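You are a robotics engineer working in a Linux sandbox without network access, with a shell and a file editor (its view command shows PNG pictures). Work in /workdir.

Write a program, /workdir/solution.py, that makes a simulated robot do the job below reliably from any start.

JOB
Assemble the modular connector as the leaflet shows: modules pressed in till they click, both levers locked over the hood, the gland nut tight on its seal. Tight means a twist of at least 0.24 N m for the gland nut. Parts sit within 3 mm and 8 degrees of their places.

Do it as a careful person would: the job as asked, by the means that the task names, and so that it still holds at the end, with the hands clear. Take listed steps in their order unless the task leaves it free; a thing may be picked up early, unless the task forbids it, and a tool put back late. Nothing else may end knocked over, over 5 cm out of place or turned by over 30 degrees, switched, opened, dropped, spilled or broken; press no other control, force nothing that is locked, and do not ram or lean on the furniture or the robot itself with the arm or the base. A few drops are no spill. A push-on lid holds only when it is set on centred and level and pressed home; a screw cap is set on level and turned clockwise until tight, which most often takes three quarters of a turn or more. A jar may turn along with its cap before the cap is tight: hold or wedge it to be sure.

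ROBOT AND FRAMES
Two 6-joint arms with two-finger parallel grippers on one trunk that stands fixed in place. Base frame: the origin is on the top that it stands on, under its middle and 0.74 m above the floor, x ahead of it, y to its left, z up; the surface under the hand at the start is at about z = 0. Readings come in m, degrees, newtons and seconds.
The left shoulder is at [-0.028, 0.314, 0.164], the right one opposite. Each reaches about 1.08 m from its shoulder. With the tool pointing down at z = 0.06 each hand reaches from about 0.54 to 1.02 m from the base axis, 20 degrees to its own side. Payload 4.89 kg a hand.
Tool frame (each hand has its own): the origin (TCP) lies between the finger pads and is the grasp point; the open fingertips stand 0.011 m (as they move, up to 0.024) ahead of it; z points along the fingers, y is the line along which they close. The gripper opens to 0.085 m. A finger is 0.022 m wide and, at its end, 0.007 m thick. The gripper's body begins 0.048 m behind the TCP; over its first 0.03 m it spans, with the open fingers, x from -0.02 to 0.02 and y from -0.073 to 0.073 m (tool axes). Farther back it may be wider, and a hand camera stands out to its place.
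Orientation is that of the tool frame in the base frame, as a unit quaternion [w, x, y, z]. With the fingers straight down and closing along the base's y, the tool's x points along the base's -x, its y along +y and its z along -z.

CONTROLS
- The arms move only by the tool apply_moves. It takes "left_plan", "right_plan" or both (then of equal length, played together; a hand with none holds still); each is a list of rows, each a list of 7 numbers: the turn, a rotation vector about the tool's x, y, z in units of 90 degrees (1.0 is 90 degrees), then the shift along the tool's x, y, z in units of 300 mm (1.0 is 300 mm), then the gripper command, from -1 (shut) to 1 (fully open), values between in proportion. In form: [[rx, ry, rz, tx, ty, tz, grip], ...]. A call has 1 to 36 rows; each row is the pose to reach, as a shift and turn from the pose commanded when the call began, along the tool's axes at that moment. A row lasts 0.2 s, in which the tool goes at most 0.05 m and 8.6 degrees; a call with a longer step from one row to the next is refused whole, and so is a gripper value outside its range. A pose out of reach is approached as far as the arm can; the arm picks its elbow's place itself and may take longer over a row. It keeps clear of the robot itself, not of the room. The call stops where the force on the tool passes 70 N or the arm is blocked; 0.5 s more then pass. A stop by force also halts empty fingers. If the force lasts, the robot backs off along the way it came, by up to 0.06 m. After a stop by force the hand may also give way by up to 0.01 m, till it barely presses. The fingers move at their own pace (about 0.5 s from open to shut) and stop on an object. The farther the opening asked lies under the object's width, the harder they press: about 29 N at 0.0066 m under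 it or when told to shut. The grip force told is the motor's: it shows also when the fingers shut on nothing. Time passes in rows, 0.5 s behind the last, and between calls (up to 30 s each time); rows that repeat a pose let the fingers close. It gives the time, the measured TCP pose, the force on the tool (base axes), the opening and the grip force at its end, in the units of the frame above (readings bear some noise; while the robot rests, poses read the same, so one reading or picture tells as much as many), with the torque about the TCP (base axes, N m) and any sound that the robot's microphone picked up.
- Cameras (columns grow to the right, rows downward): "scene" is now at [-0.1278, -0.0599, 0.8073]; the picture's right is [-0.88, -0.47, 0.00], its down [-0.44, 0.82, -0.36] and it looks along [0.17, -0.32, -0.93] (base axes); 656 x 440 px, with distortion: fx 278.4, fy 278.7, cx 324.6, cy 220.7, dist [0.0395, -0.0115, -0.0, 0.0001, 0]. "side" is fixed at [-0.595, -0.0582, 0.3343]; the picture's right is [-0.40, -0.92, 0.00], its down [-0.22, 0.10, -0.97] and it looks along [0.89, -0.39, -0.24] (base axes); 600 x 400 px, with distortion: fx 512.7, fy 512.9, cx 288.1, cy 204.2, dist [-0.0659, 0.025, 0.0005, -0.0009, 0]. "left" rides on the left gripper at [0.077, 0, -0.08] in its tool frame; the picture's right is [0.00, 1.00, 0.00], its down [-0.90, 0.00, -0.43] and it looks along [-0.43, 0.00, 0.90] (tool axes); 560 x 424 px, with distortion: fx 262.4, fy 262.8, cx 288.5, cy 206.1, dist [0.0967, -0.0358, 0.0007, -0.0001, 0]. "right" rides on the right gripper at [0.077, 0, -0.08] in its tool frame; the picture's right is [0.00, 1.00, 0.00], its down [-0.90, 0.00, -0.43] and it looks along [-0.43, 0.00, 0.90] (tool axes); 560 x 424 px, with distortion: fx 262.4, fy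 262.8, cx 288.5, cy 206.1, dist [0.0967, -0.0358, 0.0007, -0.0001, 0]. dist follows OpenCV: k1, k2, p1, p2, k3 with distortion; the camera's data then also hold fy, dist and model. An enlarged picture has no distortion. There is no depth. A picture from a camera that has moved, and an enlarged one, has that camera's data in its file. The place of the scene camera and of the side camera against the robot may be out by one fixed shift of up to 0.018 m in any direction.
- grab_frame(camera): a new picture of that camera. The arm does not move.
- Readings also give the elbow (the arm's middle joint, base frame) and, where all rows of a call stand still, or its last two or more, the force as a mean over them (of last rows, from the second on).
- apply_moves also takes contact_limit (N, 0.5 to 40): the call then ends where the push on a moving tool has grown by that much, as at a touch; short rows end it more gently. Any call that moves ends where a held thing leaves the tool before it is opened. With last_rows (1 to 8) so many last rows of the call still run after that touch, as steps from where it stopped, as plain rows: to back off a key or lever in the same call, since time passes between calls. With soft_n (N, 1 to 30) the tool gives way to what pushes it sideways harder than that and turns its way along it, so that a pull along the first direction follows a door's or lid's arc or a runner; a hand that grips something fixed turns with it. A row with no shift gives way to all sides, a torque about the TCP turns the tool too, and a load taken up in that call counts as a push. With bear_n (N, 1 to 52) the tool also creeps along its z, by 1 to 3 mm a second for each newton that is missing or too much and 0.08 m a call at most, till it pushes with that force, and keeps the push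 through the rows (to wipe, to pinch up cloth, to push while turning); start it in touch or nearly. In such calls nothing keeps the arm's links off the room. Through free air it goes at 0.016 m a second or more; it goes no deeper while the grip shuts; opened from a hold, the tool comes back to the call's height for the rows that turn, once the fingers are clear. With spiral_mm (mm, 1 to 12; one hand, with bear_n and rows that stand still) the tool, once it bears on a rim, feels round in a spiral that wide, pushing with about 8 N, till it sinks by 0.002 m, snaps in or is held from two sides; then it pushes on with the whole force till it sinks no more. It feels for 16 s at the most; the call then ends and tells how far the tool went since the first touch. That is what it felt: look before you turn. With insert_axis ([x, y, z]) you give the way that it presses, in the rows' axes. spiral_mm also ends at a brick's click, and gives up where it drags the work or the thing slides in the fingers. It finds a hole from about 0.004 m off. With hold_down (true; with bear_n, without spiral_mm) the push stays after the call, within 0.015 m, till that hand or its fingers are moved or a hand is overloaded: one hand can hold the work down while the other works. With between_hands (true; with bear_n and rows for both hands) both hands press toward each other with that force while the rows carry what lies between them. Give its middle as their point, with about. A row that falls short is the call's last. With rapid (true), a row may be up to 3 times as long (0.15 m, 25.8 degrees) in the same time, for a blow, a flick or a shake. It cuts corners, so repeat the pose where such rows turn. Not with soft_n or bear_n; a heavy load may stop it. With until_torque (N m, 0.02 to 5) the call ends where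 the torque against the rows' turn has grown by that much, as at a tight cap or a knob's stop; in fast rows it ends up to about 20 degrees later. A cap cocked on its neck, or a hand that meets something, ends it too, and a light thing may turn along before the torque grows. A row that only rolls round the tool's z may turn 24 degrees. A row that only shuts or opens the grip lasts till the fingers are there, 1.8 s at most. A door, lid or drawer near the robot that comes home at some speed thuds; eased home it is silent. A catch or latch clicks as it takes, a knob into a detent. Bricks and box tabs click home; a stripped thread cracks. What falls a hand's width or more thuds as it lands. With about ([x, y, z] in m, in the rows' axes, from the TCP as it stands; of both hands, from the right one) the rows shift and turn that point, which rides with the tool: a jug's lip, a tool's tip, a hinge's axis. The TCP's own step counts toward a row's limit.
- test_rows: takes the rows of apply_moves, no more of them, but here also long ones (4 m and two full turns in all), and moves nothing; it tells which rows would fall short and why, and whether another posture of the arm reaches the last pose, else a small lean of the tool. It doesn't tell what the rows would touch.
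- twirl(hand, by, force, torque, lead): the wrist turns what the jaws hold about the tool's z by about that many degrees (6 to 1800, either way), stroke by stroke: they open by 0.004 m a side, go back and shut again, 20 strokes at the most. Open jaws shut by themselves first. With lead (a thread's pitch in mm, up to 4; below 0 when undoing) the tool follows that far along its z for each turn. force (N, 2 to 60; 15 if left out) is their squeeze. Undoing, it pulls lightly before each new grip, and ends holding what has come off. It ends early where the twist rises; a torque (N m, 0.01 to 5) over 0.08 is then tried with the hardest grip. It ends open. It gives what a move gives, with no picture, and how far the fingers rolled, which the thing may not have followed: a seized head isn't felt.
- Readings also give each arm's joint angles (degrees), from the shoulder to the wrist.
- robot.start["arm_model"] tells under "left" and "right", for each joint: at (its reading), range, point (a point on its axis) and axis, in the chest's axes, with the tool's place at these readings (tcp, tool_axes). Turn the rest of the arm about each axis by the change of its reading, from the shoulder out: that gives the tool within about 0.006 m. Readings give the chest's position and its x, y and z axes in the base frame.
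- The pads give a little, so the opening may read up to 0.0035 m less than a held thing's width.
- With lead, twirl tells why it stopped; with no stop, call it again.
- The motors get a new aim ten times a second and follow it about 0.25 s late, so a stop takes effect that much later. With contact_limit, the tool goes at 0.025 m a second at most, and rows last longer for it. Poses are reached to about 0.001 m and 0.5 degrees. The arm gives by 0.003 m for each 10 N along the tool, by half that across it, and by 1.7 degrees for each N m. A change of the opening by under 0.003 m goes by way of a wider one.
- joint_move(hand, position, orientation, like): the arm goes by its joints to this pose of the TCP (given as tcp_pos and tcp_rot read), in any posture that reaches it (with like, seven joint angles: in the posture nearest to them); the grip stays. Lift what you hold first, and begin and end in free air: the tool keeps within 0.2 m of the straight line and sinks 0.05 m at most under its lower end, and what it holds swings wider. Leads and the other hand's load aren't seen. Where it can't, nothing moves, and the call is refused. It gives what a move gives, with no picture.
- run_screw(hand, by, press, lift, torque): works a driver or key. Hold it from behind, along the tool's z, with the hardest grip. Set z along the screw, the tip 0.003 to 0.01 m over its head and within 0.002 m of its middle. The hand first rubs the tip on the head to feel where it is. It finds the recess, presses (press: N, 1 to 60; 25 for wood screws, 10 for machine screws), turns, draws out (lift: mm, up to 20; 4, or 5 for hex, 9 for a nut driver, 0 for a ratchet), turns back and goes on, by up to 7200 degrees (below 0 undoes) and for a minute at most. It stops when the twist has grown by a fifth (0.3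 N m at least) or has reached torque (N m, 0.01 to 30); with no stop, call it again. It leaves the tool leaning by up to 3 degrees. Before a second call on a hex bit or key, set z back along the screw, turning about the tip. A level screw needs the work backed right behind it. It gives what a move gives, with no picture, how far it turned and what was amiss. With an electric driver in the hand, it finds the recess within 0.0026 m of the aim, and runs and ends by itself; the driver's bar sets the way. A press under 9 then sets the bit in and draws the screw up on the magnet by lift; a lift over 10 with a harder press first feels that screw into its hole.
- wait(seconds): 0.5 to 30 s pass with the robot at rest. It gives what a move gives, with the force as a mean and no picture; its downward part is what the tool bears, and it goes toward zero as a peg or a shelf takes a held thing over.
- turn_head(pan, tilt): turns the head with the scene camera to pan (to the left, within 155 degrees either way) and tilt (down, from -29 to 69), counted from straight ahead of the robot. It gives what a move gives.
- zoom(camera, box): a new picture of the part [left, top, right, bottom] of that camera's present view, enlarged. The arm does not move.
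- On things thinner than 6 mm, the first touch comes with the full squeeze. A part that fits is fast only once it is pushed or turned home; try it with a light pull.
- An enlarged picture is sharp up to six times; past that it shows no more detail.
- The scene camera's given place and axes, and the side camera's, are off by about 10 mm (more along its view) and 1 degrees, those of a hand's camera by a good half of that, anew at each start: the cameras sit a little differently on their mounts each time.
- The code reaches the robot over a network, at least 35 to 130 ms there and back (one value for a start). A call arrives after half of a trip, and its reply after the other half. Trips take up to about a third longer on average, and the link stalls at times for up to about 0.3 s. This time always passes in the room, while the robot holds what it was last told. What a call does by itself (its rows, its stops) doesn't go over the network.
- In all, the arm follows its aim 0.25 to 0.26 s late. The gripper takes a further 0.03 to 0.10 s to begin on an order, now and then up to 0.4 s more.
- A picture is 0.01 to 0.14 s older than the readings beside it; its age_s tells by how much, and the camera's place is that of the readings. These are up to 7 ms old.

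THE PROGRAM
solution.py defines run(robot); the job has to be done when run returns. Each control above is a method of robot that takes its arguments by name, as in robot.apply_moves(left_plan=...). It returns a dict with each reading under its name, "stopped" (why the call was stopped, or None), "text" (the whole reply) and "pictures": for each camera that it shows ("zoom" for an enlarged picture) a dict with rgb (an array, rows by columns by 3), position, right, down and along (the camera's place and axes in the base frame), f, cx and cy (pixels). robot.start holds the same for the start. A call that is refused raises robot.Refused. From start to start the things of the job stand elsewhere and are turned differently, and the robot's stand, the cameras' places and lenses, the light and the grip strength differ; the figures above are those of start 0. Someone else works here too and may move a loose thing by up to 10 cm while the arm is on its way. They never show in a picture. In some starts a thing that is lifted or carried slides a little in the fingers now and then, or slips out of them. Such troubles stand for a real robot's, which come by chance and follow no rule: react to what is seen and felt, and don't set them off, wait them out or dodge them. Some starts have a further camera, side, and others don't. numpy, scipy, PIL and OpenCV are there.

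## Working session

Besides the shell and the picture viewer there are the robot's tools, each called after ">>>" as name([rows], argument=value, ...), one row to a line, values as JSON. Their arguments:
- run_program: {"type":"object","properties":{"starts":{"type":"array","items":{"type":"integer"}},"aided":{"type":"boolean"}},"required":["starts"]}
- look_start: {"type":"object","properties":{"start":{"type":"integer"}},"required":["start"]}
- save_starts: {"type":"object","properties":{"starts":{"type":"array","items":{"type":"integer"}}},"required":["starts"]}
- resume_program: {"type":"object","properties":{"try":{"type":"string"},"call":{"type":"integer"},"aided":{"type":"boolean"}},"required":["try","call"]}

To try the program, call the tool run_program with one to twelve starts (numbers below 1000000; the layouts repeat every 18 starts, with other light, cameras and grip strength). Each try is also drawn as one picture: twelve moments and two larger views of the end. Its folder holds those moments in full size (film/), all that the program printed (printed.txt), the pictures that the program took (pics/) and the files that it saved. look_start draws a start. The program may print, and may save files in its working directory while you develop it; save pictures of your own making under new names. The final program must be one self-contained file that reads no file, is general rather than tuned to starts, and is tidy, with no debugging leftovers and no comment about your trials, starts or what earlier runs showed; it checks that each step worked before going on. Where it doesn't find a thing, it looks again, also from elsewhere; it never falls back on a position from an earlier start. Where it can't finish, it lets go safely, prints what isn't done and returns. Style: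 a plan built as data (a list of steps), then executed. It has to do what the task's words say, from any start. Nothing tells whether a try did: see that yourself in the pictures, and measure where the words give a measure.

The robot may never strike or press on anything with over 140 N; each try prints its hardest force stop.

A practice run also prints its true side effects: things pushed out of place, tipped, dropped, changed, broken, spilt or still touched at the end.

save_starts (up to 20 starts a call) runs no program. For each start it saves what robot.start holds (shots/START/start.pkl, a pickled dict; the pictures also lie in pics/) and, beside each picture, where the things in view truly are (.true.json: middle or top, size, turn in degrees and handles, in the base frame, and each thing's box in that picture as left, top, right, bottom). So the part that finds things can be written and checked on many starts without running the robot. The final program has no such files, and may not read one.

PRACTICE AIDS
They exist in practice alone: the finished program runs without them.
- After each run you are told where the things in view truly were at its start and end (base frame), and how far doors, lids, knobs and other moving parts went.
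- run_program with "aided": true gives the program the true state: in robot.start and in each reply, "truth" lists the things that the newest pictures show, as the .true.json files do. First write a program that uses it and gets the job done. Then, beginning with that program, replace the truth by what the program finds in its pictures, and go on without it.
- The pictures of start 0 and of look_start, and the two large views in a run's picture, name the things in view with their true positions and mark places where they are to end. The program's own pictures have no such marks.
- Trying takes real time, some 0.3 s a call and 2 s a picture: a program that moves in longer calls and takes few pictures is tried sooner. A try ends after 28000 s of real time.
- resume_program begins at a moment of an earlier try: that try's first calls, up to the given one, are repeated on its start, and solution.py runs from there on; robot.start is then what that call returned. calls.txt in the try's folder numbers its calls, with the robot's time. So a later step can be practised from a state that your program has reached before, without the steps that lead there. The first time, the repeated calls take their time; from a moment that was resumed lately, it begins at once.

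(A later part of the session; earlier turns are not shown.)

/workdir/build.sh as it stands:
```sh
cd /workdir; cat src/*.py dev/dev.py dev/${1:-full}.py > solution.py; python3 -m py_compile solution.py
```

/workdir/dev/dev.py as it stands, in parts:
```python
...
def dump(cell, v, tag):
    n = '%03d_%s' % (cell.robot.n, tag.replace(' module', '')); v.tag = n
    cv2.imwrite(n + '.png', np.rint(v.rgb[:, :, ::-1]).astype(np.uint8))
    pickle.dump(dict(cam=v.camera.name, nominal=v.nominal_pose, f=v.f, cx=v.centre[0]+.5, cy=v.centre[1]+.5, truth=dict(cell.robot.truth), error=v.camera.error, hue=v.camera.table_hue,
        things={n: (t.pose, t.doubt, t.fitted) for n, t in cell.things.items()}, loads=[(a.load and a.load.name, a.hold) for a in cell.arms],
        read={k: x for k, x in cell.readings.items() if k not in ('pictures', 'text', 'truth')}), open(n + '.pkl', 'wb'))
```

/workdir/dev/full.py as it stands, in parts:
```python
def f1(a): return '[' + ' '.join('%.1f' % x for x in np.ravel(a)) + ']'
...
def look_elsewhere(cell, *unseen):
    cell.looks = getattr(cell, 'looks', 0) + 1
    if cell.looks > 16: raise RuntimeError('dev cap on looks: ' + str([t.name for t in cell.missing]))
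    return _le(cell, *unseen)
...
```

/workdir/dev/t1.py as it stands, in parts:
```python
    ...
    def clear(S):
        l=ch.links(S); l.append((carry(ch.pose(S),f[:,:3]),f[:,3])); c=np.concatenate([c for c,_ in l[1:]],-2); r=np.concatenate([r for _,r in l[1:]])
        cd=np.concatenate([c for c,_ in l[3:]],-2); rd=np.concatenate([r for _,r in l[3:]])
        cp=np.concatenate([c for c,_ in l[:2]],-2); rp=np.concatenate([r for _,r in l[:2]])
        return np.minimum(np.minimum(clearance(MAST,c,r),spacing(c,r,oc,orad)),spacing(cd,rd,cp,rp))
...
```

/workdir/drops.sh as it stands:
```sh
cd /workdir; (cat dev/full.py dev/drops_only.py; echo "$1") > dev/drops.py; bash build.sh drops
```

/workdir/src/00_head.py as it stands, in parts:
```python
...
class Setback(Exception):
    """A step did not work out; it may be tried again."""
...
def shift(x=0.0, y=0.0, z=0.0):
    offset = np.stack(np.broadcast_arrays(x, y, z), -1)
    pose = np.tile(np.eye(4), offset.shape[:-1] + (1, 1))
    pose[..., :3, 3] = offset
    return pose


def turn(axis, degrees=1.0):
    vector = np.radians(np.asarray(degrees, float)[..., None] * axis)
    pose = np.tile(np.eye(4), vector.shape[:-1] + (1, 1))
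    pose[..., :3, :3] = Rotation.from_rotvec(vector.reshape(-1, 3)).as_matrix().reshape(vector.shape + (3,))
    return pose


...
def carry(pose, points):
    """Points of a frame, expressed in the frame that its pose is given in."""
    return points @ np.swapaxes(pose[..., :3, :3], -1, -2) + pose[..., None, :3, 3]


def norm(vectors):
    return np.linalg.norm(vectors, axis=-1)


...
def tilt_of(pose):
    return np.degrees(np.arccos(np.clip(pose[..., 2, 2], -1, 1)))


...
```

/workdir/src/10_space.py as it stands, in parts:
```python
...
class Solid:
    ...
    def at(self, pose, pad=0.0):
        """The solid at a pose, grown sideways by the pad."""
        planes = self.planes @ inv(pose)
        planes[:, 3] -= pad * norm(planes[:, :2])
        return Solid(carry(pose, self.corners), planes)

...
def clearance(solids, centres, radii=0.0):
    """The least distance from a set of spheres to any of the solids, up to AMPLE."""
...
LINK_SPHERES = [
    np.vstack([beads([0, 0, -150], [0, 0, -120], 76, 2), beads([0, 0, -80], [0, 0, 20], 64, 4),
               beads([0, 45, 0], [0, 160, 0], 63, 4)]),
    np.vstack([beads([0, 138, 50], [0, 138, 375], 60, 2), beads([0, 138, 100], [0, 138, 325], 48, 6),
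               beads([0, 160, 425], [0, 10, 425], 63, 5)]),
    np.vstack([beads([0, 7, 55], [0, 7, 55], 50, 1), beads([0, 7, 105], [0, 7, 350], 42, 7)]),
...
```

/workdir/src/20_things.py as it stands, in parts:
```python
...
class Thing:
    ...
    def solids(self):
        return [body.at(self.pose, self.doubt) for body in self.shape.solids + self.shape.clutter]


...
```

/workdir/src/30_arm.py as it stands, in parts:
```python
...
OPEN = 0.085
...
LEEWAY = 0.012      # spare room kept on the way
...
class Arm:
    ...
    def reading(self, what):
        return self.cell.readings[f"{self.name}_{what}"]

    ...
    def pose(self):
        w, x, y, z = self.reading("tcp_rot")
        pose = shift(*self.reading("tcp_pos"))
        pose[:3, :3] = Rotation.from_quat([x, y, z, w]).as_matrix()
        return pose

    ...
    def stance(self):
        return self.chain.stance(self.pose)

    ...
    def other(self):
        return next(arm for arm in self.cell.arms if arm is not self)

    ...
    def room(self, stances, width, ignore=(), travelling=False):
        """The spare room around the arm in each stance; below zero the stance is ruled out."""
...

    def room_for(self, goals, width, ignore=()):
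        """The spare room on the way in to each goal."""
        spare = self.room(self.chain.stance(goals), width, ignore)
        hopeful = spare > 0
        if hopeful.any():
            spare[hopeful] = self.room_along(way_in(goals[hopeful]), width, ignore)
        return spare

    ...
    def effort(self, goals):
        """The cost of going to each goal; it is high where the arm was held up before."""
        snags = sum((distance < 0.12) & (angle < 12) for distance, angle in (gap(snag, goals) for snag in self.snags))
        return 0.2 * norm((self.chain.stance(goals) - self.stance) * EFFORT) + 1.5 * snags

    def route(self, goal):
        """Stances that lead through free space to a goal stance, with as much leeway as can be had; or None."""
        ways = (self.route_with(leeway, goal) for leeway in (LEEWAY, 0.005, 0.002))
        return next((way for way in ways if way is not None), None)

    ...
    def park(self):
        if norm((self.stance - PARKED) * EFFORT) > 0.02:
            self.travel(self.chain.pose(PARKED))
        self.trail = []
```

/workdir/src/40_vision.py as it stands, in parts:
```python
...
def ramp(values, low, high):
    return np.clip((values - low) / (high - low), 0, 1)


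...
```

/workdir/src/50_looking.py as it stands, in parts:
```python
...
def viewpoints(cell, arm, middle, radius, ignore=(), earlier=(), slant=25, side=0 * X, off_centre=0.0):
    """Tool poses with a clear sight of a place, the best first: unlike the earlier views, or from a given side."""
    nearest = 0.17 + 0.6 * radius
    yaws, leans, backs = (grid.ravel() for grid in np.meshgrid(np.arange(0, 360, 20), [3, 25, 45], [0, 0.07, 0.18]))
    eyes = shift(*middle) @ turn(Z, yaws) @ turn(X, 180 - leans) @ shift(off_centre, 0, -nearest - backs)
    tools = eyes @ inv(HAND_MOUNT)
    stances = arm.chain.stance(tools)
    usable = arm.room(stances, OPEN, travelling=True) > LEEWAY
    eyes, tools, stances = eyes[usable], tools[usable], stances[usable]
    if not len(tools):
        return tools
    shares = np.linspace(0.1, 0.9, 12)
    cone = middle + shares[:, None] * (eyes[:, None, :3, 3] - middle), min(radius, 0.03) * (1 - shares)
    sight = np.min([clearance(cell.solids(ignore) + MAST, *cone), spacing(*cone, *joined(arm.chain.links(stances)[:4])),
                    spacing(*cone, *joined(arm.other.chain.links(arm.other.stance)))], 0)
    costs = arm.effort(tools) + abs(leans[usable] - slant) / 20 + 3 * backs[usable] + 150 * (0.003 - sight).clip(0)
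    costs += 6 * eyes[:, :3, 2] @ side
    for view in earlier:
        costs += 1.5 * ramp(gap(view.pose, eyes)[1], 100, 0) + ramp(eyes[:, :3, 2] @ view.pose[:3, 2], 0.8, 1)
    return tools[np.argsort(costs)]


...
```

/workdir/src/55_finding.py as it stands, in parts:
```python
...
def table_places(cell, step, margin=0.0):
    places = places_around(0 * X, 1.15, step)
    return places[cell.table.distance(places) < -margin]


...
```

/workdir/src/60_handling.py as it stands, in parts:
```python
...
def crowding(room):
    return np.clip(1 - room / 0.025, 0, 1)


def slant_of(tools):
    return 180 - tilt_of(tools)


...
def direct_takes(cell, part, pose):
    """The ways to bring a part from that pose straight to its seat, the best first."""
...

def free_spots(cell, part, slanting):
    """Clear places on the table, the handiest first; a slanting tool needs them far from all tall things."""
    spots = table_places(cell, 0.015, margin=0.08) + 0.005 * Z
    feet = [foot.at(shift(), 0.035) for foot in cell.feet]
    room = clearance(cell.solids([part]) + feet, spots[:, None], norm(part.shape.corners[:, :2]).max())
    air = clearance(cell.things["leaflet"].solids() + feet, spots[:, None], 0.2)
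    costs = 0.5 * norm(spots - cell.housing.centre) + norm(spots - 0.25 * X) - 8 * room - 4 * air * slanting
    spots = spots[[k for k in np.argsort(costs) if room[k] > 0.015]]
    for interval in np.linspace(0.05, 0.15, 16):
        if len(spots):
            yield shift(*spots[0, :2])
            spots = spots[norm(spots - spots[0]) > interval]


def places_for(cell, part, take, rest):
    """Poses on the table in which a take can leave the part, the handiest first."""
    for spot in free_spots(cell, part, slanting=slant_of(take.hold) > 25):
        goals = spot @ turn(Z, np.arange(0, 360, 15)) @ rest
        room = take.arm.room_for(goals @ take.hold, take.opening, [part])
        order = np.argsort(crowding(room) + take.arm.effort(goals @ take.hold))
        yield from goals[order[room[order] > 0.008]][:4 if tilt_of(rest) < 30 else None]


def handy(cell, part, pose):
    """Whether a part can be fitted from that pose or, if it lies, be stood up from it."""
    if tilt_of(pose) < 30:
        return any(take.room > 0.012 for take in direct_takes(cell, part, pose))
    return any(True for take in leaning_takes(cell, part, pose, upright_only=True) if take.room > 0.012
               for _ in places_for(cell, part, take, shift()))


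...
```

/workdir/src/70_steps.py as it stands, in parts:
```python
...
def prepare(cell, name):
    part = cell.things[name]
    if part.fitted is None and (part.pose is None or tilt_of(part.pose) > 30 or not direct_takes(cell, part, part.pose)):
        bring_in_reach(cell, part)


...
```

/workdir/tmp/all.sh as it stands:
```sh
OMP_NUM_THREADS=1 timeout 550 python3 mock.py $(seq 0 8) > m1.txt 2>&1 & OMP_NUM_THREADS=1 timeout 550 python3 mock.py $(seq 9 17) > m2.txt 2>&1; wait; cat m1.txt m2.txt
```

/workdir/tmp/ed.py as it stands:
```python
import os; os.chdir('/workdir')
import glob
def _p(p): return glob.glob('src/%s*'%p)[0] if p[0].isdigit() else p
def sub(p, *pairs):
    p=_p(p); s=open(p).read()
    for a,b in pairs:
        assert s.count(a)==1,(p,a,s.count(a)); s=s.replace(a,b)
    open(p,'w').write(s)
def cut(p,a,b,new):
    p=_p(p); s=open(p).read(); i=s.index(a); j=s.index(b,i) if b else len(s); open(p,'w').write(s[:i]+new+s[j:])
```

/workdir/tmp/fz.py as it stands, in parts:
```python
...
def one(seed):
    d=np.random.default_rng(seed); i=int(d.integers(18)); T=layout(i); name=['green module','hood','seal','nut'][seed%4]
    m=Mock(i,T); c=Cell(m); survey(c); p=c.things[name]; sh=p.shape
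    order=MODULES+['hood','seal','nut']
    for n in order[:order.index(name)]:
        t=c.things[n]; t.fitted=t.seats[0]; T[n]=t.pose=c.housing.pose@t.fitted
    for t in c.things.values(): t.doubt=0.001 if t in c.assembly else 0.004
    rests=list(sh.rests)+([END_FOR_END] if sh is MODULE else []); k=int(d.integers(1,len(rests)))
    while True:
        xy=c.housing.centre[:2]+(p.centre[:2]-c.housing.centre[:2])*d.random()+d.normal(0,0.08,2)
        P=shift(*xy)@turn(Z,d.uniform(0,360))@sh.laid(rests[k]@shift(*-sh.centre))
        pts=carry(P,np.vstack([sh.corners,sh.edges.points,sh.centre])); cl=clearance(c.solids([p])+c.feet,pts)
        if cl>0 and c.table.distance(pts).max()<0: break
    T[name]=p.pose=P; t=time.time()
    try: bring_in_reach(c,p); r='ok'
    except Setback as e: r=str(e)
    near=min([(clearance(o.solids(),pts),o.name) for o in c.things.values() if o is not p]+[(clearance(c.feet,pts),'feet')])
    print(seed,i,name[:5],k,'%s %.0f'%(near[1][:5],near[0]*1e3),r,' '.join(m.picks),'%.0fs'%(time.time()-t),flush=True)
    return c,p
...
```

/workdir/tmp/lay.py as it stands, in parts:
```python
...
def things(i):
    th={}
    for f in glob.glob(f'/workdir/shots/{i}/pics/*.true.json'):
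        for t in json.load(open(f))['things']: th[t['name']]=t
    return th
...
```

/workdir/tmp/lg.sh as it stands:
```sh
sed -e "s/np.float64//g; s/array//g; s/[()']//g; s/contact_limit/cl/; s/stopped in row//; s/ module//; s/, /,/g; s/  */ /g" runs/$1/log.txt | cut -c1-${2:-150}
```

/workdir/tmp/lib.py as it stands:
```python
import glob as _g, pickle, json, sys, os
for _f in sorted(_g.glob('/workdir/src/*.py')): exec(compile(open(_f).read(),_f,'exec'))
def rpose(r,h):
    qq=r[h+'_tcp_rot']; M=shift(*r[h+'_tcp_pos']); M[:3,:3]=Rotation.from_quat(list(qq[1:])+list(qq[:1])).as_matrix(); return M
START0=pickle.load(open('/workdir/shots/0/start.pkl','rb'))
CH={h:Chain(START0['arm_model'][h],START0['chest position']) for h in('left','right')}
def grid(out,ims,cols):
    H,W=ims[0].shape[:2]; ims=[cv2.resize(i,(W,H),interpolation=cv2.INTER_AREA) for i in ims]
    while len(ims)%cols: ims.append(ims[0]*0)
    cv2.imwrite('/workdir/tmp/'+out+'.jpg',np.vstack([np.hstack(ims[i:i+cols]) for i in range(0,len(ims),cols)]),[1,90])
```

```bash
cd /workdir/tmp; cat > fz5.py <<'EOF'
from fz import *
import lib
np.set_printoptions(precision=2,suppress=True,linewidth=150)
_r=Arm.route; N=[0]
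def r(s,g):
    t=time.time(); w=_r(s,g)
    if w is None:
        N[0]+=1; print(' fail',s.name,s.stance,g,s.chain.pose(g)[:3,3],s.room(np.array([s.stance,g]),s.width,travelling=True)*1e3,'%.1fs'%(time.time()-t))
        if N[0]>5: raise Setback('stop')
    return w
Arm.route=r
one(int(sys.argv[1]))
EOF
export OMP_NUM_THREADS=1; (timeout 200 python3 fz5.py 142; timeout 100 python3 fz5.py 150) > f1.txt 2>&1 & (timeout 150 python3 fz5.py 15;  timeout 150 python3 fz5.py 23) > f2.txt; wait; cat f1.txt f2.txt
```

```text
 fail right [-160.      0.4     0.42   -0.      0.     -0.  ] [ 84.3    0.67   0.13  19.05 -35.86 120.51] [0.13 0.19 0.11] [43.   32.97] 3.6s
 fail right [-160.      0.4     0.42   -0.      0.     -0.  ] [ 85.66   0.63   0.13   8.82 -39.17 103.81] [0.12 0.18 0.11] [43.   26.16] 3.1s
 fail right [-160.      0.4     0.42   -0.      0.     -0.  ] [  61.25    0.75    0.13   38.85   10.36 -167.42] [0.19 0.19 0.11] [43.   32.97] 3.2s
 fail right [-160.      0.4     0.42   -0.      0.     -0.  ] [ 82.12   0.71   0.13  26.86 -30.83 134.65] [0.14 0.19 0.11] [43.   32.97] 3.0s
 fail right [-160.      0.4     0.42   -0.      0.     -0.  ] [ 60.53   0.4    0.13  39.09  -9.24 168.82] [ 0.1  -0.15  0.11] [43.  12.2] 2.5s
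 fail right [-160.      0.4     0.42   -0.      0.     -0.  ] [ -2.76   0.47   0.13  38.63 -11.31 166.22] [ 0.39 -0.35  0.11] [43.   32.97] 2.2s
142 0 seal 1 blue  50 stop  19s
 fail right [-160.      0.4     0.42   -0.      0.     -0.  ] [ -0.64   0.27   0.19   0.    -0.   -67.69] [ 0.33 -0.29  0.11] [43.   36.03] 2.0s
 fail right [-160.      0.4     0.42   -0.      0.     -0.  ] [-12.24   0.23   0.19  -1.88   9.82 -79.13] [ 0.33 -0.3   0.11] [43.   26.32] 1.9s
 fail right [-160.      0.4     0.42   -0.      0.     -0.  ] [-12.24   0.23   0.19  -1.88   9.82 100.87] [ 0.33 -0.3   0.11] [43.   26.32] 2.2s
 fail right [-160.      0.4     0.42   -0.      0.     -0.  ] [  8.28   0.31   0.19   5.22  -8.54 -58.39] [ 0.33 -0.28  0.11] [43.   36.35] 2.2s
 fail right [-160.      0.4     0.42   -0.      0.     -0.  ] [ 93.08   0.34   0.1   33.04 -39.93 -44.62] [ 0.07 -0.18  0.11] [43.   30.51] 2.3s
 fail right [-160.      0.4     0.42   -0.      0.     -0.  ] [ 97.38   0.37   0.07  46.44 -43.49 -33.2 ] [ 0.06 -0.18  0.11] [43.   21.39] 2.3s
150 9 seal 1 housi 4 stop l:seal@10 17s
 fail left [-160.      0.4     0.42   -0.      0.     -0.  ] [65.31  0.33  0.1  45.58 23.3  21.18] [-0.08  0.17  0.11] [43.   30.79] 2.6s
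 fail left [-160.      0.4     0.42   -0.      0.     -0.  ] [69.16  0.3   0.13 34.52 21.6  28.15] [-0.09  0.18  0.11] [43.   32.96] 2.7s
 fail left [-160.      0.4     0.42   -0.      0.     -0.  ] [133.81   0.42   0.16  21.79 -21.15 -42.07] [-0.21  0.21  0.11] [43.   33.82] 3.2s
 fail left [-160.      0.4     0.42   -0.      0.     -0.  ] [133.81   0.42   0.16  21.79 -21.15 137.93] [-0.21  0.21  0.11] [43.   33.82] 3.2s
 fail left [-160.      0.4     0.42   -0.      0.     -0.  ] [137.82   0.46   0.13  31.87 -25.57 -34.76] [-0.22  0.21  0.11] [43.   31.78] 3.0s
 fail left [-160.      0.4     0.42   -0.      0.     -0.  ] [137.82   0.46   0.13  31.87 -25.57 145.24] [-0.22  0.21  0.11] [43.   31.78] 2.8s
15 16 nut 2 blue  50 stop r:nut@40 21s
 fail right [-160.      0.4     0.42   -0.      0.     -0.  ] [ 72.27   0.76   0.13  38.63 -11.29 166.24] [0.17 0.19 0.11] [43.   18.87] 2.3s
 fail right [-160.      0.4     0.42   -0.      0.     -0.  ] [127.36   0.48   0.13  37.75 -14.33 162.28] [-0.2  -0.2   0.11] [43.   33.37] 3.0s
 fail right [-160.      0.4     0.42   -0.      0.     -0.  ] [132.46   0.47   0.13  35.27 -20.23 153.95] [-0.21 -0.2   0.11] [43.   33.37] 2.6s
 fail right [-160.      0.4     0.42   -0.      0.     -0.  ] [  73.32    0.23    0.13   23.78   33.16 -128.85] [-0.15 -0.2   0.11] [43.   30.73] 2.1s
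 fail right [-160.      0.4     0.42   -0.      0.     -0.  ] [  79.64    0.28    0.13   28.52   29.33 -137.97] [-0.16 -0.2   0.11] [43.   33.37] 2.2s
 fail right [ -88.58    0.25    0.13   30.05   27.75 -141.16] [-15.23   0.39   0.13  22.62 -33.92 -53.25] [ 0.37 -0.5   0.11] [27.09 24.74] 1.8s
23 0 nut 2 blue  50 stop r:nut@50 21s
```

```bash
cd /workdir/tmp; cat > e8.py <<'EOF'
from ed import *
sub('30',('''    def room_for(self, goals, width, ignore=()):
        """The spare room on the way in to each goal."""
        spare = self.room(self.chain.stance(goals), width, ignore)
''','''    def can_swing(self, stances):
        """Whether the shoulder, which sweeps low over the table, can come round to each stance."""
        swings, shoulder, now = np.arange(-168, 169, 3), LINK_SPHERES[0][6:], self.stance[0]
        centres = carry(self.chain.root @ turn(Z, swings), shoulder[:, :3])
        blocked = swings[clearance(self.cell.solids(), centres, shoulder[:, 3]) < 0]
        low, high = blocked[blocked < now - 6].max(initial=-180), blocked[blocked > now + 6].min(initial=180)
        return (low < stances[..., 0]) & (stances[..., 0] < high)

    def room_for(self, goals, width, ignore=()):
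        """The spare room on the way in to each goal."""
        stances = self.chain.stance(goals)
        spare = np.where(self.can_swing(stances), self.room(stances, width, ignore), -1)
'''),("for leeway in (LEEWAY, 0.005, 0.002))","for leeway in (LEEWAY, 0.005, 0.002) if self.can_swing(goal))"))
sub('50',("usable = arm.room(stances, OPEN, travelling=True) > LEEWAY","usable = arm.can_swing(stances) & (arm.room(stances, OPEN, travelling=True) > LEEWAY)"))
sub('tmp/fz.py',("""    for n in order[:order.index(name)]:""","""    for n in order: prepare(c,n)
    tk=[t for t in direct_takes(c,p,p.pose)][0]; tk.arm.other.park(); tk.arm.park(); m.picks.clear(); p.pose=T[name]
    for n in order[:order.index(name)]:"""),("d.normal(0,0.08,2)","d.normal(0,0.07,2)"))
EOF
python3 e8.py; cd /workdir/tmp; 
export OMP_NUM_THREADS=1; timeout 570 python3 fz.py 15 23 58 43 31 $(seq 100 139) > f1.txt 2>&1 & timeout 570 python3 fz.py 53 17 $(seq 140 189) > f2.txt 2>&1; wait; cat f1.txt f2.txt | wc -l; cat f1.txt f2.txt | grep -Ev " ok ([lr]:[a-z@0-9]* ){1,2}1?[0-9]s"
```

```text
70
15 16 nut 2 blue  50 the nut could not be brought within reach r:nut@40 r:nut@20 l:nut@0 l:nut@0 l:nut@0 l:nut@0 197s
23 0 nut 2 blue  50 ok r:nut@40 l:nut@20 l:nut@40 26s
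58 9 seal 1 feet 38 the seal could not be brought within reach r:seal@50 r:seal@40 r:seal@40 r:seal@40 r:seal@40 r:seal@40 9s
43 9 nut 2 leafl 20 the nut could not be brought within reach l:nut@10 l:nut@50 l:nut@10 l:nut@10 l:nut@10 l:nut@10 14s
31 9 nut 2 leafl 3 the nut could not be brought within reach l:nut@20 l:nut@40 l:nut@10 l:nut@10 l:nut@10 l:nut@10 15s
103 9 nut 1 board 44 the nut could not be brought within reach l:nut@0 l:nut@10 l:nut@10 l:nut@10 l:nut@10 l:nut@10 18s
106 9 seal 1 feet 3 there is no way to move the seal  1s
107 1 nut 2 feet 19 ok r:nut@20 r:nut@50 r:nut@40 4s
109 9 hood 1 leafl 22 there is no way to move the hood  0s
113 5 hood 1 leafl 6 there is no way to move the hood l:seal@0 4s
115 11 nut 2 housi 3 ok r:nut@10 r:nut@50 r:nut@40 6s
119 7 nut 2 housi 49 ok l:nut@10 l:nut@50 l:nut@40 4s
120 5 green 3 housi 6 there is no way to move the green module  1s
126 5 seal 1 housi 37 ok r:seal@10 r:seal@50 25s
53 13 hood 1 feet 5 there is no way to move the hood  1s
143 16 nut 1 feet 36 ok r:nut@20 r:nut@40 21s
166 16 seal 1 housi 28 the seal could not be brought within reach r:seal@10 r:seal@10 r:seal@10 r:seal@10 r:seal@10 r:seal@10 223s
174 6 seal 1 feet 8 there is no way to move the seal  3s
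175 13 nut 2 housi 24 ok r:nut@10 r:nut@40 r:nut@40 5s
```

```bash
cd /workdir/tmp; cat > e9.py <<'EOF'
from ed import *
sub('30',("centres, shoulder[:, 3]) < 0]","centres, shoulder[:, 3]) < 0.006]"))
cut('60','def free_spots','def handy','''def free_spots(cell, part, slanting):
    """Clear places on the table, the handiest first; a slanting tool needs them far from all tall things."""
    spots = table_places(cell, 0.015, margin=0.07) + 0.005 * Z
    feet = [foot.at(shift(), 0.035) for foot in cell.feet]
    room = clearance(cell.solids([part]) + feet, spots[:, None], norm(part.shape.corners[:, :2]).max())
    air = clearance(cell.things["leaflet"].solids() + feet, spots[:, None], 0.2)
    costs = 0.5 * norm(spots - cell.housing.centre) + norm(spots - 0.25 * X) - 8 * room - 4 * air * slanting
    spots, costs = spots[room > 0.015], costs[room > 0.015]
    while len(spots):
        spot = spots[costs.argmin()]
        yield shift(*spot[:2])
        away = norm(spots - spot)
        spots, costs = spots[away > 0.05], (costs + 0.1 * ramp(away, 0.25, 0))[away > 0.05]


def places_for(cell, part, take, rest):
    """Poses on the table in which a take can leave the part, the handiest first."""
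    for spot in itertools.islice(free_spots(cell, part, slanting=slant_of(take.hold) > 25), 40):
        goals = spot @ turn(Z, np.arange(0, 360, 15)) @ rest
        room = take.arm.room_for(goals @ take.hold, take.opening, [part])
        order = np.argsort(crowding(room) + take.arm.effort(goals @ take.hold))
        yield from goals[order[room[order] > 0.008]][:4 if tilt_of(rest) < 30 else None]


''')
EOF
python3 e9.py; cd /workdir/tmp; 
export OMP_NUM_THREADS=1; timeout 400 python3 fz.py 15 58 43 31 > f1.txt 2>&1 & timeout 400 python3 fz.py 103 166 126 143 > f2.txt 2>&1; wait; cat f1.txt f2.txt
```

```text
15 16 nut 2 blue  50 ok r:nut@40 r:nut@40 13s
58 9 seal 1 feet 38 the seal could not be brought within reach r:seal@50 r:seal@40 r:seal@40 r:seal@40 r:seal@40 r:seal@40 15s
43 9 nut 2 housi 34 ok l:nut@50 l:nut@40 3s
31 9 nut 2 board 28 ok l:nut@30 l:nut@40 3s
103 9 nut 1 leafl 20 ok l:nut@10 l:nut@40 4s
166 16 seal 1 housi 29 ok r:seal@0 r:seal@50 7s
126 5 seal 1 housi 37 ok r:seal@10 r:seal@50 4s
143 16 nut 1 feet 36 ok r:nut@20 r:nut@40 4s
```

```bash
cd /workdir; cat >> dev/full.py <<'EOF'
_hu = Arm.held_up
def held_up(s, reason):
    L = sys._getframe(1).f_locals
    print('  HELD', s.cell.robot.n, reason[:20], 'w', s.width, 'stance', f1(s.stance * [1, 100, 100, 1, 1, 1]), s.reading('joint angles'))
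    if 'last' in L:
        print('     want', f1(s.chain.stance(L['last']) * [1, 100, 100, 1, 1, 1]), 'from', f1(s.chain.stance(L['poses'][0]) * [1, 100, 100, 1, 1, 1]), L['count'], s.cell.readings['text'][:300].replace('\n', ' '))
        pickle.dump((L['poses'], L['count'], s.name, {k: x for k, x in s.cell.readings.items() if k != 'pictures'}), open('held%d.pkl' % s.cell.robot.n, 'wb'))
    return _hu(s, reason)
Arm.held_up = held_up
EOF
sed -i 's/cell.looks > 16/cell.looks > 30/' dev/full.py
cd tmp; bash all.sh | cut -c1-32 | tr '\n' ';'; cd ..; bash drops.sh "SALT, CHANCE, ROWS = 0, {'': 0.3, 'hood': 0.8, 'nut': 0.8, 'seal': 0.5}, (3, 44)"
```

```text
0 [] cpu 6 sim 544 calls 193 r:o;1 [] cpu 6 sim 507 calls 179 l:g;2 [] cpu 3 sim 448 calls 168 l:n;3 [] cpu 3 sim 497 calls 187 l:g;4 [] cpu 6 sim 623 calls 213 l:o;5 [] cpu 5 sim 547 calls 193 l:g;6 [] cpu 14 sim 534 calls 182 r:;7 [] cpu 8 sim 614 calls 217 r:g;8 [] cpu 6 sim 470 calls 174 l:h;9 [] cpu 15 sim 756 calls 241 r:;10 [] cpu 6 sim 567 calls 214 l:;11 [] cpu 6 sim 558 calls 195 l:;12 [] cpu 9 sim 490 calls 175 l:;13 [] cpu 11 sim 621 calls 209 l;14 [] cpu 3 sim 473 calls 179 l:;15 [] cpu 15 sim 492 calls 181 l;16 [] cpu 5 sim 524 calls 186 l:;17 [] cpu 8 sim 481 calls 168 l:;
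```

>>> run_program(starts=[0,7,9,11,15,1,3,14,16], aided=true)

```text
start 0: the program ran to its end; ended at 1751 s after 549 calls; force stops 0; side effects: none; picture: runs/024_start0/film.png
truly, at the start (base frame, m): connector housing middle [0.205, -0.29, 0.024], turned -45.0 degrees; connector hood middle [0.396, -0.389, 0.037], turned -142.0 degrees; gland seal middle [0.26, -0.583, 0.011], turned -137.0 degrees; grey power module middle [0.175, -0.149, 0.021], turned -45.0 degrees; orange signal module middle [0.159, -0.092, 0.021], turned 76.0 degrees; green data module middle [-0.02, -0.081, 0.021], turned -124.0 degrees; blue air module middle [0.028, -0.264, 0.024], turned -86.0 degrees; gland nut middle [0.301, -0.426, 0.011], turned -110.0 degrees; leaflet middle [0.426, -0.093, 0.133], turned -37.0 degrees; right locking lever middle [0.247, -0.332, 0.026], turned to 50.0 degrees (shut 0.0, open 50.0)
truly, at the end (base frame, m): connector housing middle [0.205, -0.29, 0.024], turned -45.0 degrees; connector hood middle [0.205, -0.29, 0.077], turned 134.0 degrees; gland seal middle [0.205, -0.29, 0.111], turned -9.0 degrees; grey power module middle [0.186, -0.271, 0.045], turned 135.0 degrees; orange signal module middle [0.199, -0.284, 0.045], turned 135.0 degrees; green data module middle [0.212, -0.296, 0.045], turned -45.0 degrees; blue air module middle [0.224, -0.309, 0.045], turned 136.0 degrees; gland nut middle [0.205, -0.29, 0.114], turned 77.0 degrees
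truly, parts that move: right locking lever turns from 0 (shut) to 50 (open) degrees: 50 at the start, -0 to 50 on the way, 0 at the end; left locking lever turns from 0 (shut) to 50 (open) degrees: 50 at the start, -0 to 50 on the way, 0 at the end
done: hands clear
grey slipped; orange slipped; green slipped; hood slipped; setback: not found: hood; seal slipped; nut slipped; real 1543 cpu 281;

start 7: the program ran to its end; ended at 702 s after 177 calls; force stops 0; side effects: none; picture: runs/024_start7/film.png
truly, at the start (base frame, m): connector housing middle [0.2, -0.313, 0.024], turned -34.0 degrees; connector hood middle [0.22, -0.542, 0.037], turned 132.0 degrees; gland seal middle [0.214, -0.147, 0.011], turned -131.0 degrees; grey power module middle [-0.155, -0.239, 0.021], turned 106.0 degrees; orange signal module middle [0.231, -0.188, 0.021], turned 93.0 degrees; green data module middle [0.15, -0.111, 0.021], turned -35.0 degrees; blue air module middle [0.045, -0.263, 0.021], turned 17.0 degrees; gland nut middle [0.357, -0.357, 0.011], turned 33.0 degrees; leaflet middle [0.428, -0.17, 0.133], turned -42.0 degrees
truly, at the end (base frame, m): connector housing middle [0.2, -0.313, 0.024], turned -34.0 degrees; connector hood middle [0.22, -0.542, 0.037], turned 132.0 degrees; gland seal middle [0.214, -0.147, 0.011], turned -131.0 degrees; grey power module middle [0.035, -0.066, 0.011], turned -89.0 degrees; orange signal module middle [0.231, -0.188, 0.021], turned 93.0 degrees; green data module middle [0.15, -0.111, 0.021], turned -35.0 degrees; blue air module middle [0.045, -0.263, 0.021], turned 17.0 degrees; gland nut middle [0.357, -0.357, 0.011], turned 33.0 degrees
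truly, parts that move: right locking lever turns from 0 (shut) to 50 (open) degrees: 50 at the start, 50 to 50 on the way, 50 at the end; left locking lever turns from 0 (shut) to 50 (open) degrees: 50 at the start, 50 to 50 on the way, 50 at the end
done: all things found
grey slipped; setback: there is no way to move the grey; setback: there is no way to move the grey; setback: there is no way to move the grey; setback: there is no way to move the grey; setback: there is no way to move the grey; setback: there is no way to move the grey; setback: there is no way to move the grey; setback: there is no way to move the grey; setback: there is no way to move the grey;

start 9: the program ran to its end; ended at 1984 s after 447 calls; force stops 0; side effects: none; picture: runs/024_start9/film.png
truly, at the start (base frame, m): connector housing middle [0.231, -0.313, 0.024], turned -36.0 degrees; connector hood middle [0.389, -0.468, 0.037], turned 25.0 degrees; gland seal middle [0.301, -0.428, 0.011], turned -150.0 degrees; grey power module middle [-0.045, -0.281, 0.021], turned 36.0 degrees; orange signal module middle [0.114, -0.111, 0.021], turned 1.0 degrees; green data module middle [-0.053, -0.355, 0.007], turned -51.0 degrees; blue air module middle [0.116, 0.007, 0.021], turned -31.0 degrees; gland nut middle [0.157, -0.523, 0.011], turned -15.0 degrees; leaflet middle [0.355, -0.117, 0.133], turned -43.0 degrees
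truly, at the end (base frame, m): connector housing middle [0.231, -0.313, 0.024], turned -36.0 degrees; connector hood middle [0.06, 0.164, 0.037], turned 75.0 degrees; gland seal middle [0.301, -0.428, 0.011], turned -150.0 degrees; grey power module middle [-0.045, -0.281, 0.021], turned 36.0 degrees; orange signal module middle [0.193, 0.136, 0.021], turned -90.0 degrees; green data module middle [0.226, 0.225, 0.021], turned 0.0 degrees; blue air module middle [0.285, 0.165, 0.021], turned 0.0 degrees; gland nut middle [0.157, -0.523, 0.011], turned -15.0 degrees; leaflet middle [0.355, -0.116, 0.133], turned -43.0 degrees; module board middle [0.035, -0.148, 0.009], turned -45.0 degrees
truly, parts that move: right locking lever turns from 0 (shut) to 50 (open) degrees: 50 at the start, 50 to 50 on the way, 50 at the end; left locking lever turns from 0 (shut) to 50 (open) degrees: 50 at the start, 50 to 50 on the way, 50 at the end
done: seal upright and within reach
right arm was held up: it fell short; right arm was held up: it fell short; green slipped; left arm was held up: it fell short; left arm was held up: it fell short; green slipped; blue slipped; nut is not where it was; Traceback (most recent call last):; RuntimeError: dev cap on looks: ['nut']; real 1911 cpu 586;

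start 11: the program ran to its end; ended at 1556 s after 352 calls; force stops 0; side effects: none; picture: runs/024_start11/film.png
truly, at the start (base frame, m): connector housing middle [0.205, 0.29, 0.024], turned -135.0 degrees; connector hood middle [0.123, 0.089, 0.037], turned -134.0 degrees; gland seal middle [0.354, 0.309, 0.011], turned 5.0 degrees; grey power module middle [0.345, 0.61, 0.021], turned -92.0 degrees; orange signal module middle [0.437, 0.421, 0.007], turned -47.0 degrees; green data module middle [0.069, 0.297, 0.007], turned -115.0 degrees; blue air module middle [0.231, 0.446, 0.021], turned 3.0 degrees; gland nut middle [0.247, 0.196, 0.011], turned 136.0 degrees; leaflet middle [0.42, 0.038, 0.133], turned -144.0 degrees; module board middle [0.361, 0.445, 0.009], turned -142.0 degrees
truly, at the end (base frame, m): connector housing middle [0.205, 0.29, 0.024], turned -135.0 degrees; connector hood middle [0.123, 0.089, 0.037], turned -134.0 degrees; gland seal middle [0.354, 0.309, 0.011], turned 5.0 degrees; grey power module middle [0.226, 0.31, 0.061], turned -135.0 degrees; orange signal module middle [0.077, 0.194, 0.021], turned -150.0 degrees; green data module middle [0.134, -0.18, 0.021], turned -150.0 degrees; blue air module middle [0.231, 0.446, 0.021], turned 3.0 degrees; gland nut middle [0.247, 0.196, 0.011], turned 136.0 degrees; right locking lever middle [0.163, 0.248, 0.026], turned to 50.0 degrees (shut 0.0, open 50.0); left locking lever middle [0.247, 0.332, 0.026], turned to 50.0 degrees (shut 0.0, open 50.0); module board middle [0.361, 0.445, 0.009], turned -142.0 degrees; leaflet middle [0.42, 0.038, 0.133], turned -144.0 degrees
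truly, parts that move: left locking lever turns from 0 (shut) to 50 (open) degrees: 50 at the start, 50 to 50 on the way, 50 at the end; right locking lever turns from 0 (shut) to 50 (open) degrees: 50 at the start, 50 to 50 on the way, 50 at the end
done: nut upright and within reach
grey slipped; setback: not found: grey; setback: not found: grey; Traceback (most recent call last):; RuntimeError: dev cap on looks: ['grey']; real 1596 cpu 479;

start 15: the program ran to its end; ended at 1568 s after 568 calls; force stops 0; side effects: none; picture: runs/024_start15/film.png
truly, at the start (base frame, m): connector housing middle [0.114, 0.188, 0.024], turned 94.0 degrees; connector hood middle [0.249, 0.31, 0.037], turned -7.0 degrees; gland seal middle [0.237, 0.219, 0.011], turned 78.0 degrees; grey power module middle [0.253, 0.145, 0.021], turned -83.0 degrees; orange signal module middle [0.19, -0.154, 0.021], turned -179.0 degrees; green data module middle [-0.014, 0.117, 0.021], turned 122.0 degrees; blue air module middle [0.283, 0.086, 0.007], turned -11.0 degrees; gland nut middle [-0.057, 0.214, 0.011], turned 55.0 degrees; module board middle [0.258, -0.025, 0.009], turned 85.0 degrees; left locking lever middle [0.119, 0.129, 0.026], turned to 50.0 degrees (shut 0.0, open 50.0); right locking lever middle [0.11, 0.248, 0.026], turned to 50.0 degrees (shut 0.0, open 50.0)
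truly, at the end (base frame, m): connector housing middle [0.114, 0.189, 0.024], turned 94.0 degrees; connector hood middle [0.114, 0.188, 0.077], turned -86.0 degrees; gland seal middle [0.114, 0.189, 0.111], turned -106.0 degrees; grey power module middle [0.116, 0.162, 0.045], turned -85.0 degrees; orange signal module middle [0.115, 0.18, 0.045], turned -86.0 degrees; green data module middle [0.114, 0.197, 0.045], turned -86.0 degrees; blue air module middle [0.112, 0.215, 0.045], turned -86.0 degrees; gland nut middle [0.114, 0.188, 0.114], turned 67.0 degrees
truly, parts that move: left locking lever turns from 0 (shut) to 50 (open) degrees: 50 at the start, -0 to 50 on the way, 0 at the end; right locking lever turns from 0 (shut) to 50 (open) degrees: 50 at the start, -0 to 50 on the way, 0 at the end
done: hands clear
blue slipped; orange slipped; green slipped; green slipped; green slipped; green slipped; green slipped; green slipped; blue slipped; hood did not go down into its place; real 1493 cpu 209;

start 1: the program ran to its end; ended at 1026 s after 373 calls; force stops 0; side effects: none; picture: runs/024_start1/film.png
truly, at the start (base frame, m): connector housing middle [0.205, 0.29, 0.024], turned -135.0 degrees; connector hood middle [0.161, 0.088, 0.037], turned -158.0 degrees; gland seal middle [0.087, 0.154, 0.011], turned -37.0 degrees; grey power module middle [0.335, 0.357, 0.007], turned -15.0 degrees; orange signal module middle [0.337, 0.285, 0.021], turned 68.0 degrees; green data module middle [0.29, 0.376, 0.021], turned -119.0 degrees; blue air module middle [0.341, 0.509, 0.007], turned -101.0 degrees; gland nut middle [0.273, 0.208, 0.011], turned 63.0 degrees; leaflet middle [0.419, 0.061, 0.133], turned -130.0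 degrees; module board middle [0.382, 0.447, 0.009], turned -164.0 degrees
truly, at the end (base frame, m): connector housing middle [0.153, 0.292, 0.024], turned -135.0 degrees; connector hood middle [0.153, 0.292, 0.077], turned -136.0 degrees; gland seal middle [0.153, 0.293, 0.111], turned -85.0 degrees; grey power module middle [0.172, 0.311, 0.045], turned -136.0 degrees; orange signal module middle [0.159, 0.299, 0.045], turned 45.0 degrees; green data module middle [0.146, 0.286, 0.045], turned -135.0 degrees; blue air module middle [0.134, 0.273, 0.045], turned 45.0 degrees; gland nut middle [0.153, 0.292, 0.114], turned 48.0 degrees
truly, parts that move: left locking lever turns from 0 (shut) to 50 (open) degrees: 50 at the start, -0 to 50 on the way, 0 at the end; right locking lever turns from 0 (shut) to 50 (open) degrees: 50 at the start, -0 to 50 on the way, 0 at the end
done: hands clear
blue slipped; hood slipped; nut slipped; real 1015 cpu 143;

start 3: the program ran to its end; ended at 2294 s after 743 calls; force stops 0; side effects: none; picture: runs/024_start3/film.png
truly, at the start (base frame, m): connector housing middle [0.204, 0.308, 0.024], turned -133.0 degrees; connector hood middle [0.059, 0.15, 0.037], turned -47.0 degrees; gland seal middle [0.018, 0.243, 0.011], turned -83.0 degrees; grey power module middle [0.541, 0.496, 0.021], turned 8.0 degrees; orange signal module middle [0.519, 0.371, 0.021], turned -78.0 degrees; green data module middle [0.246, 0.168, 0.021], turned 32.0 degrees; blue air module middle [0.345, 0.285, 0.021], turned -19.0 degrees; gland nut middle [0.188, 0.042, 0.011], turned -93.0 degrees; module board middle [0.346, 0.46, 0.009], turned -135.0 degrees; leaflet middle [0.433, 0.062, 0.133],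 turned -134.0 degrees; left locking lever middle [0.245, 0.351, 0.026], turned to 50.0 degrees (shut 0.0, open 50.0); right locking lever middle [0.164, 0.264, 0.026], turned to 50.0 degrees (shut 0.0, open 50.0)
truly, at the end (base frame, m): connector housing middle [0.204, 0.308, 0.024], turned -133.0 degrees; connector hood middle [0.204, 0.308, 0.077], turned 46.0 degrees; gland seal middle [0.204, 0.308, 0.111], turned -152.0 degrees; grey power module middle [0.223, 0.328, 0.045], turned -133.0 degrees; orange signal module middle [0.21, 0.315, 0.045], turned -133.0 degrees; green data module middle [0.198, 0.301, 0.045], turned -134.0 degrees; blue air module middle [0.186, 0.288, 0.045], turned 47.0 degrees; gland nut middle [0.204, 0.308, 0.114], turned -162.0 degrees
truly, parts that move: left locking lever turns from 0 (shut) to 50 (open) degrees: 50 at the start, -0 to 50 on the way, 0 at the end; right locking lever turns from 0 (shut) to 50 (open) degrees: 50 at the start, -0 to 50 on the way, 0 at the end
done: hands clear
orange slipped; blue slipped; blue is not where it should be; blue is not where it should be; right arm was held up: the fingers did not close squarely on the blue; setback: there is no way to move the blue; blue is not where it should be; blue is not where it was; blue is not where it should be; blue slipped; hood slipped; hood did not go down into its place; seal slipped; nut slipped; nut slippe

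start 14: the program ran to its end; ended at 982 s after 371 calls; force stops 0; side effects: none; picture: runs/024_start14/film.png
truly, at the start (base frame, m): connector housing middle [0.195, 0.192, 0.024], turned -90.0 degrees; connector hood middle [0.163, -0.12, 0.037], turned 122.0 degrees; gland seal middle [0.078, 0.155, 0.011], turned -123.0 degrees; grey power module middle [0.229, 0.426, 0.021], turned 145.0 degrees; orange signal module middle [0.275, 0.515, 0.021], turned 108.0 degrees; green data module middle [0.291, 0.209, 0.021], turned -13.0 degrees; blue air module middle [0.093, 0.272, 0.021], turned -6.0 degrees; gland nut middle [0.01, 0.093, 0.011], turned 28.0 degrees; leaflet middle [0.469, 0.321, 0.133], turned -77.0 degrees; right locking lever middle [0.195, 0.133, 0.026], turned to 50.0 degrees (shut 0.0, open 50.0); module board middle [0.17, 0.42, 0.009], turned -90.0 degrees; left locking lever middle [0.195, 0.252, 0.026], turned to 50.0 degrees (shut 0.0, open 50.0)
truly, at the end (base frame, m): connector housing middle [0.195, 0.192, 0.024], turned -90.0 degrees; connector hood middle [0.195, 0.192, 0.077], turned -90.0 degrees; gland seal middle [0.195, 0.193, 0.111], turned -134.0 degrees; grey power module middle [0.195, 0.219, 0.045], turned 90.0 degrees; orange signal module middle [0.195, 0.201, 0.045], turned 90.0 degrees; green data module middle [0.195, 0.183, 0.045], turned 90.0 degrees; blue air module middle [0.195, 0.165, 0.045], turned -90.0 degrees; gland nut middle [0.195, 0.192, 0.114], turned -178.0 degrees
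truly, parts that move: right locking lever turns from 0 (shut) to 50 (open) degrees: 50 at the start, -0 to 50 on the way, 0 at the end; left locking lever turns from 0 (shut) to 50 (open) degrees: 50 at the start, -0 to 50 on the way, 0 at the end
done: hands clear
nut slipped; hood slipped; nut slipped; real 958 cpu 105;

start 16: the program ran to its end; ended at 1854 s after 479 calls; force stops 0; side effects: none; picture: runs/024_start16/film.png
truly, at the start (base frame, m): connector housing middle [0.101, 0.204, 0.024], turned -133.0 degrees; connector hood middle [0.268, 0.195, 0.037], turned -125.0 degrees; grey power module middle [0.161, 0.534, 0.021], turned -68.0 degrees; orange signal module middle [0.334, 0.325, 0.021], turned 43.0 degrees; green data module middle [0.195, 0.296, 0.021], turned -144.0 degrees; blue air module middle [0.373, 0.38, 0.021], turned -125.0 degrees; gland nut middle [-0.024, 0.286, 0.011], turned 9.0 degrees; leaflet middle [0.364, 0.034, 0.133], turned -128.0 degrees
truly, at the end (base frame, m): connector housing middle [0.101, 0.204, 0.024], turned -133.0 degrees; connector hood middle [-0.256, -0.082, 0.036], turned 55.0 degrees; gland seal middle [0.148, 0.074, 0.011], turned 17.0 degrees; grey power module middle [0.12, 0.224, 0.045], turned -133.0 degrees; orange signal module middle [0.108, 0.21, 0.045], turned 47.0 degrees; green data module middle [0.095, 0.197, 0.045], turned -132.0 degrees; blue air module middle [0.083, 0.184, 0.045], turned -132.0 degrees; gland nut middle [-0.024, 0.286, 0.011], turned 9.0 degrees; left locking lever middle [0.142, 0.248, 0.026], turned to 50.0 degrees (shut 0.0, open 50.0); right locking lever middle [0.061, 0.16, 0.026], turned to 50.0 degrees (shut 0.0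, open 50.0); module board middle [0.276, 0.389, 0.009], turned -135.0 degrees; leaflet middle [0.364, 0.034, 0.133], turned -128.0 degrees
truly, parts that move: left locking lever turns from 0 (shut) to 50 (open) degrees: 50 at the start, 50 to 50 on the way, 50 at the end; right locking lever turns from 0 (shut) to 50 (open) degrees: 50 at the start, 50 to 50 on the way, 50 at the end
done: blue module clicked into its slot
grey slipped; grey slipped; hood slipped; hood slipped; hood slipped; Traceback (most recent call last):; RuntimeError: dev cap on looks: ['hood']; real 1778 cpu 473;
```

```bash
cd /workdir; bash tmp/lg.sh 024_start9 330 | grep -E "HELD|want|nut" | head -24; ls runs/024_start9/*.png | sed 's/.*\///; s/.png//' | grep -E "look_el|scene|nut" | tr '\n' ' '
```

```text
 HELD 17 it fell short w 0.085 stance [-19.0 19.9 24.7 16.1 6.3 47.6] [-19.0,-42.4,0.0,138.1,79.5,83.7,47.5]
 want [-29.2 20.8 23.1 21.1 7.8 19.4] from [17.1 17.3 27.4 -0.3 0.3 147.1] 21 t: 68.5 left_tcp_pos: [-0.2707,0.6835,0.3424] left_tcp_rot: [-0.002,0.984,-0.177,-0.003] left_contact_force: [0.7,-0.4,-0.4] left_moment: [0.01,0.0,0.0] left_grip_width: 0.0852 left_finger_force: 0.0 left_joint angles: [-160.0,-12.6,0.0,101.9,89.6,89.7
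 LOST nut in housing frame [64.3 -213.4 11.0] tilt 0
 HELD 32 it fell short w 0.085 stance [-16.9 19.8 24.9 15.3 5.8 53.1] [-16.8,-42.8,0.0,138.1,80.0,84.3,53.2]
 want [-29.2 20.8 23.1 21.1 7.8 19.4] from [17.2 17.3 27.4 -0.4 0.2 147.3] 21 t: 122.3 left_tcp_pos: [-0.2707,0.6835,0.3424] left_tcp_rot: [-0.002,0.984,-0.177,-0.003] left_contact_force: [0.1,0.3,0.2] left_moment: [-0.02,0.03,-0.03] left_grip_width: 0.0852 left_finger_force: 0.0 left_joint angles: [-160.0,-12.6,0.0,101.9,89.6,8
 LOST nut in housing frame [64.2 -213.4 11.0] tilt 0
 inspect 92 nut [0.47,0.38,0.33] NONE true [0.157,-0.523,0.011],0
 HELD 151 it fell short w 0.0849 stance [120.2 55.2 32.3 3.5 -7.2 111.3] [120.2,9.5,0.0,93.8,99.9,97.3,111.4]
 want [120.2 75.6 29.3 7.0 -18.3 111.3] from [103.1 23.3 31.3 11.9 -27.3 54.1] 30 t: 603.5 left_tcp_pos: [-0.2995,0.0079,0.2474] left_tcp_rot: [0.07,0.079,0.994,0.0] left_contact_force: [-0.4,-0.7,-0.4] left_moment: [0.01,-0.03,-0.01] left_grip_width: 0.0849 left_finger_force: 0.0 left_joint angles: [120.2,9.5,0.0,93.8,99.9,97.3
 inspect 172 nut [0.55,0.52,0.44,0.35] NONE true [0.157,-0.523,0.011],0
 inspect 180 nut [0.59,0.29] NONE true [0.157,-0.523,0.011],0
 HELD 189 it fell short w 0.0853 stance [120.0 54.6 32.4 2.7 -7.0 111.2] [120.1,8.7,0.0,94.8,100.8,97.0,111.3]
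 want [120.2 75.5 29.3 7.0 -18.3 111.3] from [115.0 38.3 34.3 1.5 -0.6 113.2] 18 t: 803.9 left_tcp_pos: [-0.2979,0.0098,0.2477] left_tcp_rot: [0.065,0.078,0.995,-0.005] left_contact_force: [-0.5,0.4,-0.4] left_moment: [-0.04,0.02,0.01] left_grip_width: 0.0853 left_finger_force: 0.0 left_joint angles: [120.1,8.7,0.0,94.8,100.8,97
 inspect 208 nut [0.43,0.46,0.41,0.44] NONE true [0.157,-0.523,0.011],0
 inspect 241 nut [0.5,0.0] NONE true [0.157,-0.523,0.011],0
 inspect 257 nut [0.59,0.48,0.32] NONE true [0.157,-0.523,0.011],0
 inspect 366 nut [0.44,0.48,0.5,0.43] NONE true [0.157,-0.523,0.011],0
setback: the nut is not where it was
 LOST nut in housing frame [64.2 -213.4 11.0] tilt 0
 inspect 387 nut [0.52,0.51,0.45,0.36] NONE true [0.157,-0.523,0.011],0
 inspect 397 nut [0.52,0.53,0.51,0.45] NONE true [0.157,-0.523,0.011],0
 inspect 439 nut [0.4,0.48,0.47,0.5] NONE true [0.157,-0.523,0.011],0
RuntimeError: dev cap on looks: [nut]
009_scene 024_scene 039_scene 066_look_el_ 068_look_el_ 070_look_el_ 075_look_el_ 080_look_el_ 082_look_el_ 085_look_el_ 088_inspect_nut 090_inspect_nut 092_inspect_nut 094_look_el_ 132_scene 135_look_el_ 158_scene 161_look_el_ 163_look_el_ 165_inspect_nut 167_inspect_nut 169_inspect_nut 172_inspect_nut 174_look_el_ 177_inspect_nut 180_inspect_nut 183_look_el_ 196_scene 199_look_el_ 202_inspect_nut 204_inspect_nut 206_inspect_nut 208_inspect_nut 213_look_el_ 234_scene 237_look_el_ 239_inspect_nut 241_inspect_nut 248_look_el_ 251_inspect_nut 254_inspect_nut 257_inspect_nut 263_look_el_ 328_scene 331_look_el_ 360_inspect_nut 362_inspect_nut 364_inspect_nut 366_inspect_nut 374_scene 378_look_el_ 380_inspect_nut 382_inspect_nut 384_inspect_nut 387_inspect_nut 389_look_el_ 391_inspect_nut 393_inspect_nut 395_inspect_nut 397_inspect_nut 402_look_el_ 404_look_el_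 410_look_el_ 417_look_el_ 421_look_el_ 424_look_el_ 430_look_el_ 433_inspect_nut 435_inspect_nut 437_inspect_nut 439_inspect_nut 445_look_el_ 447_look_el_ 
```

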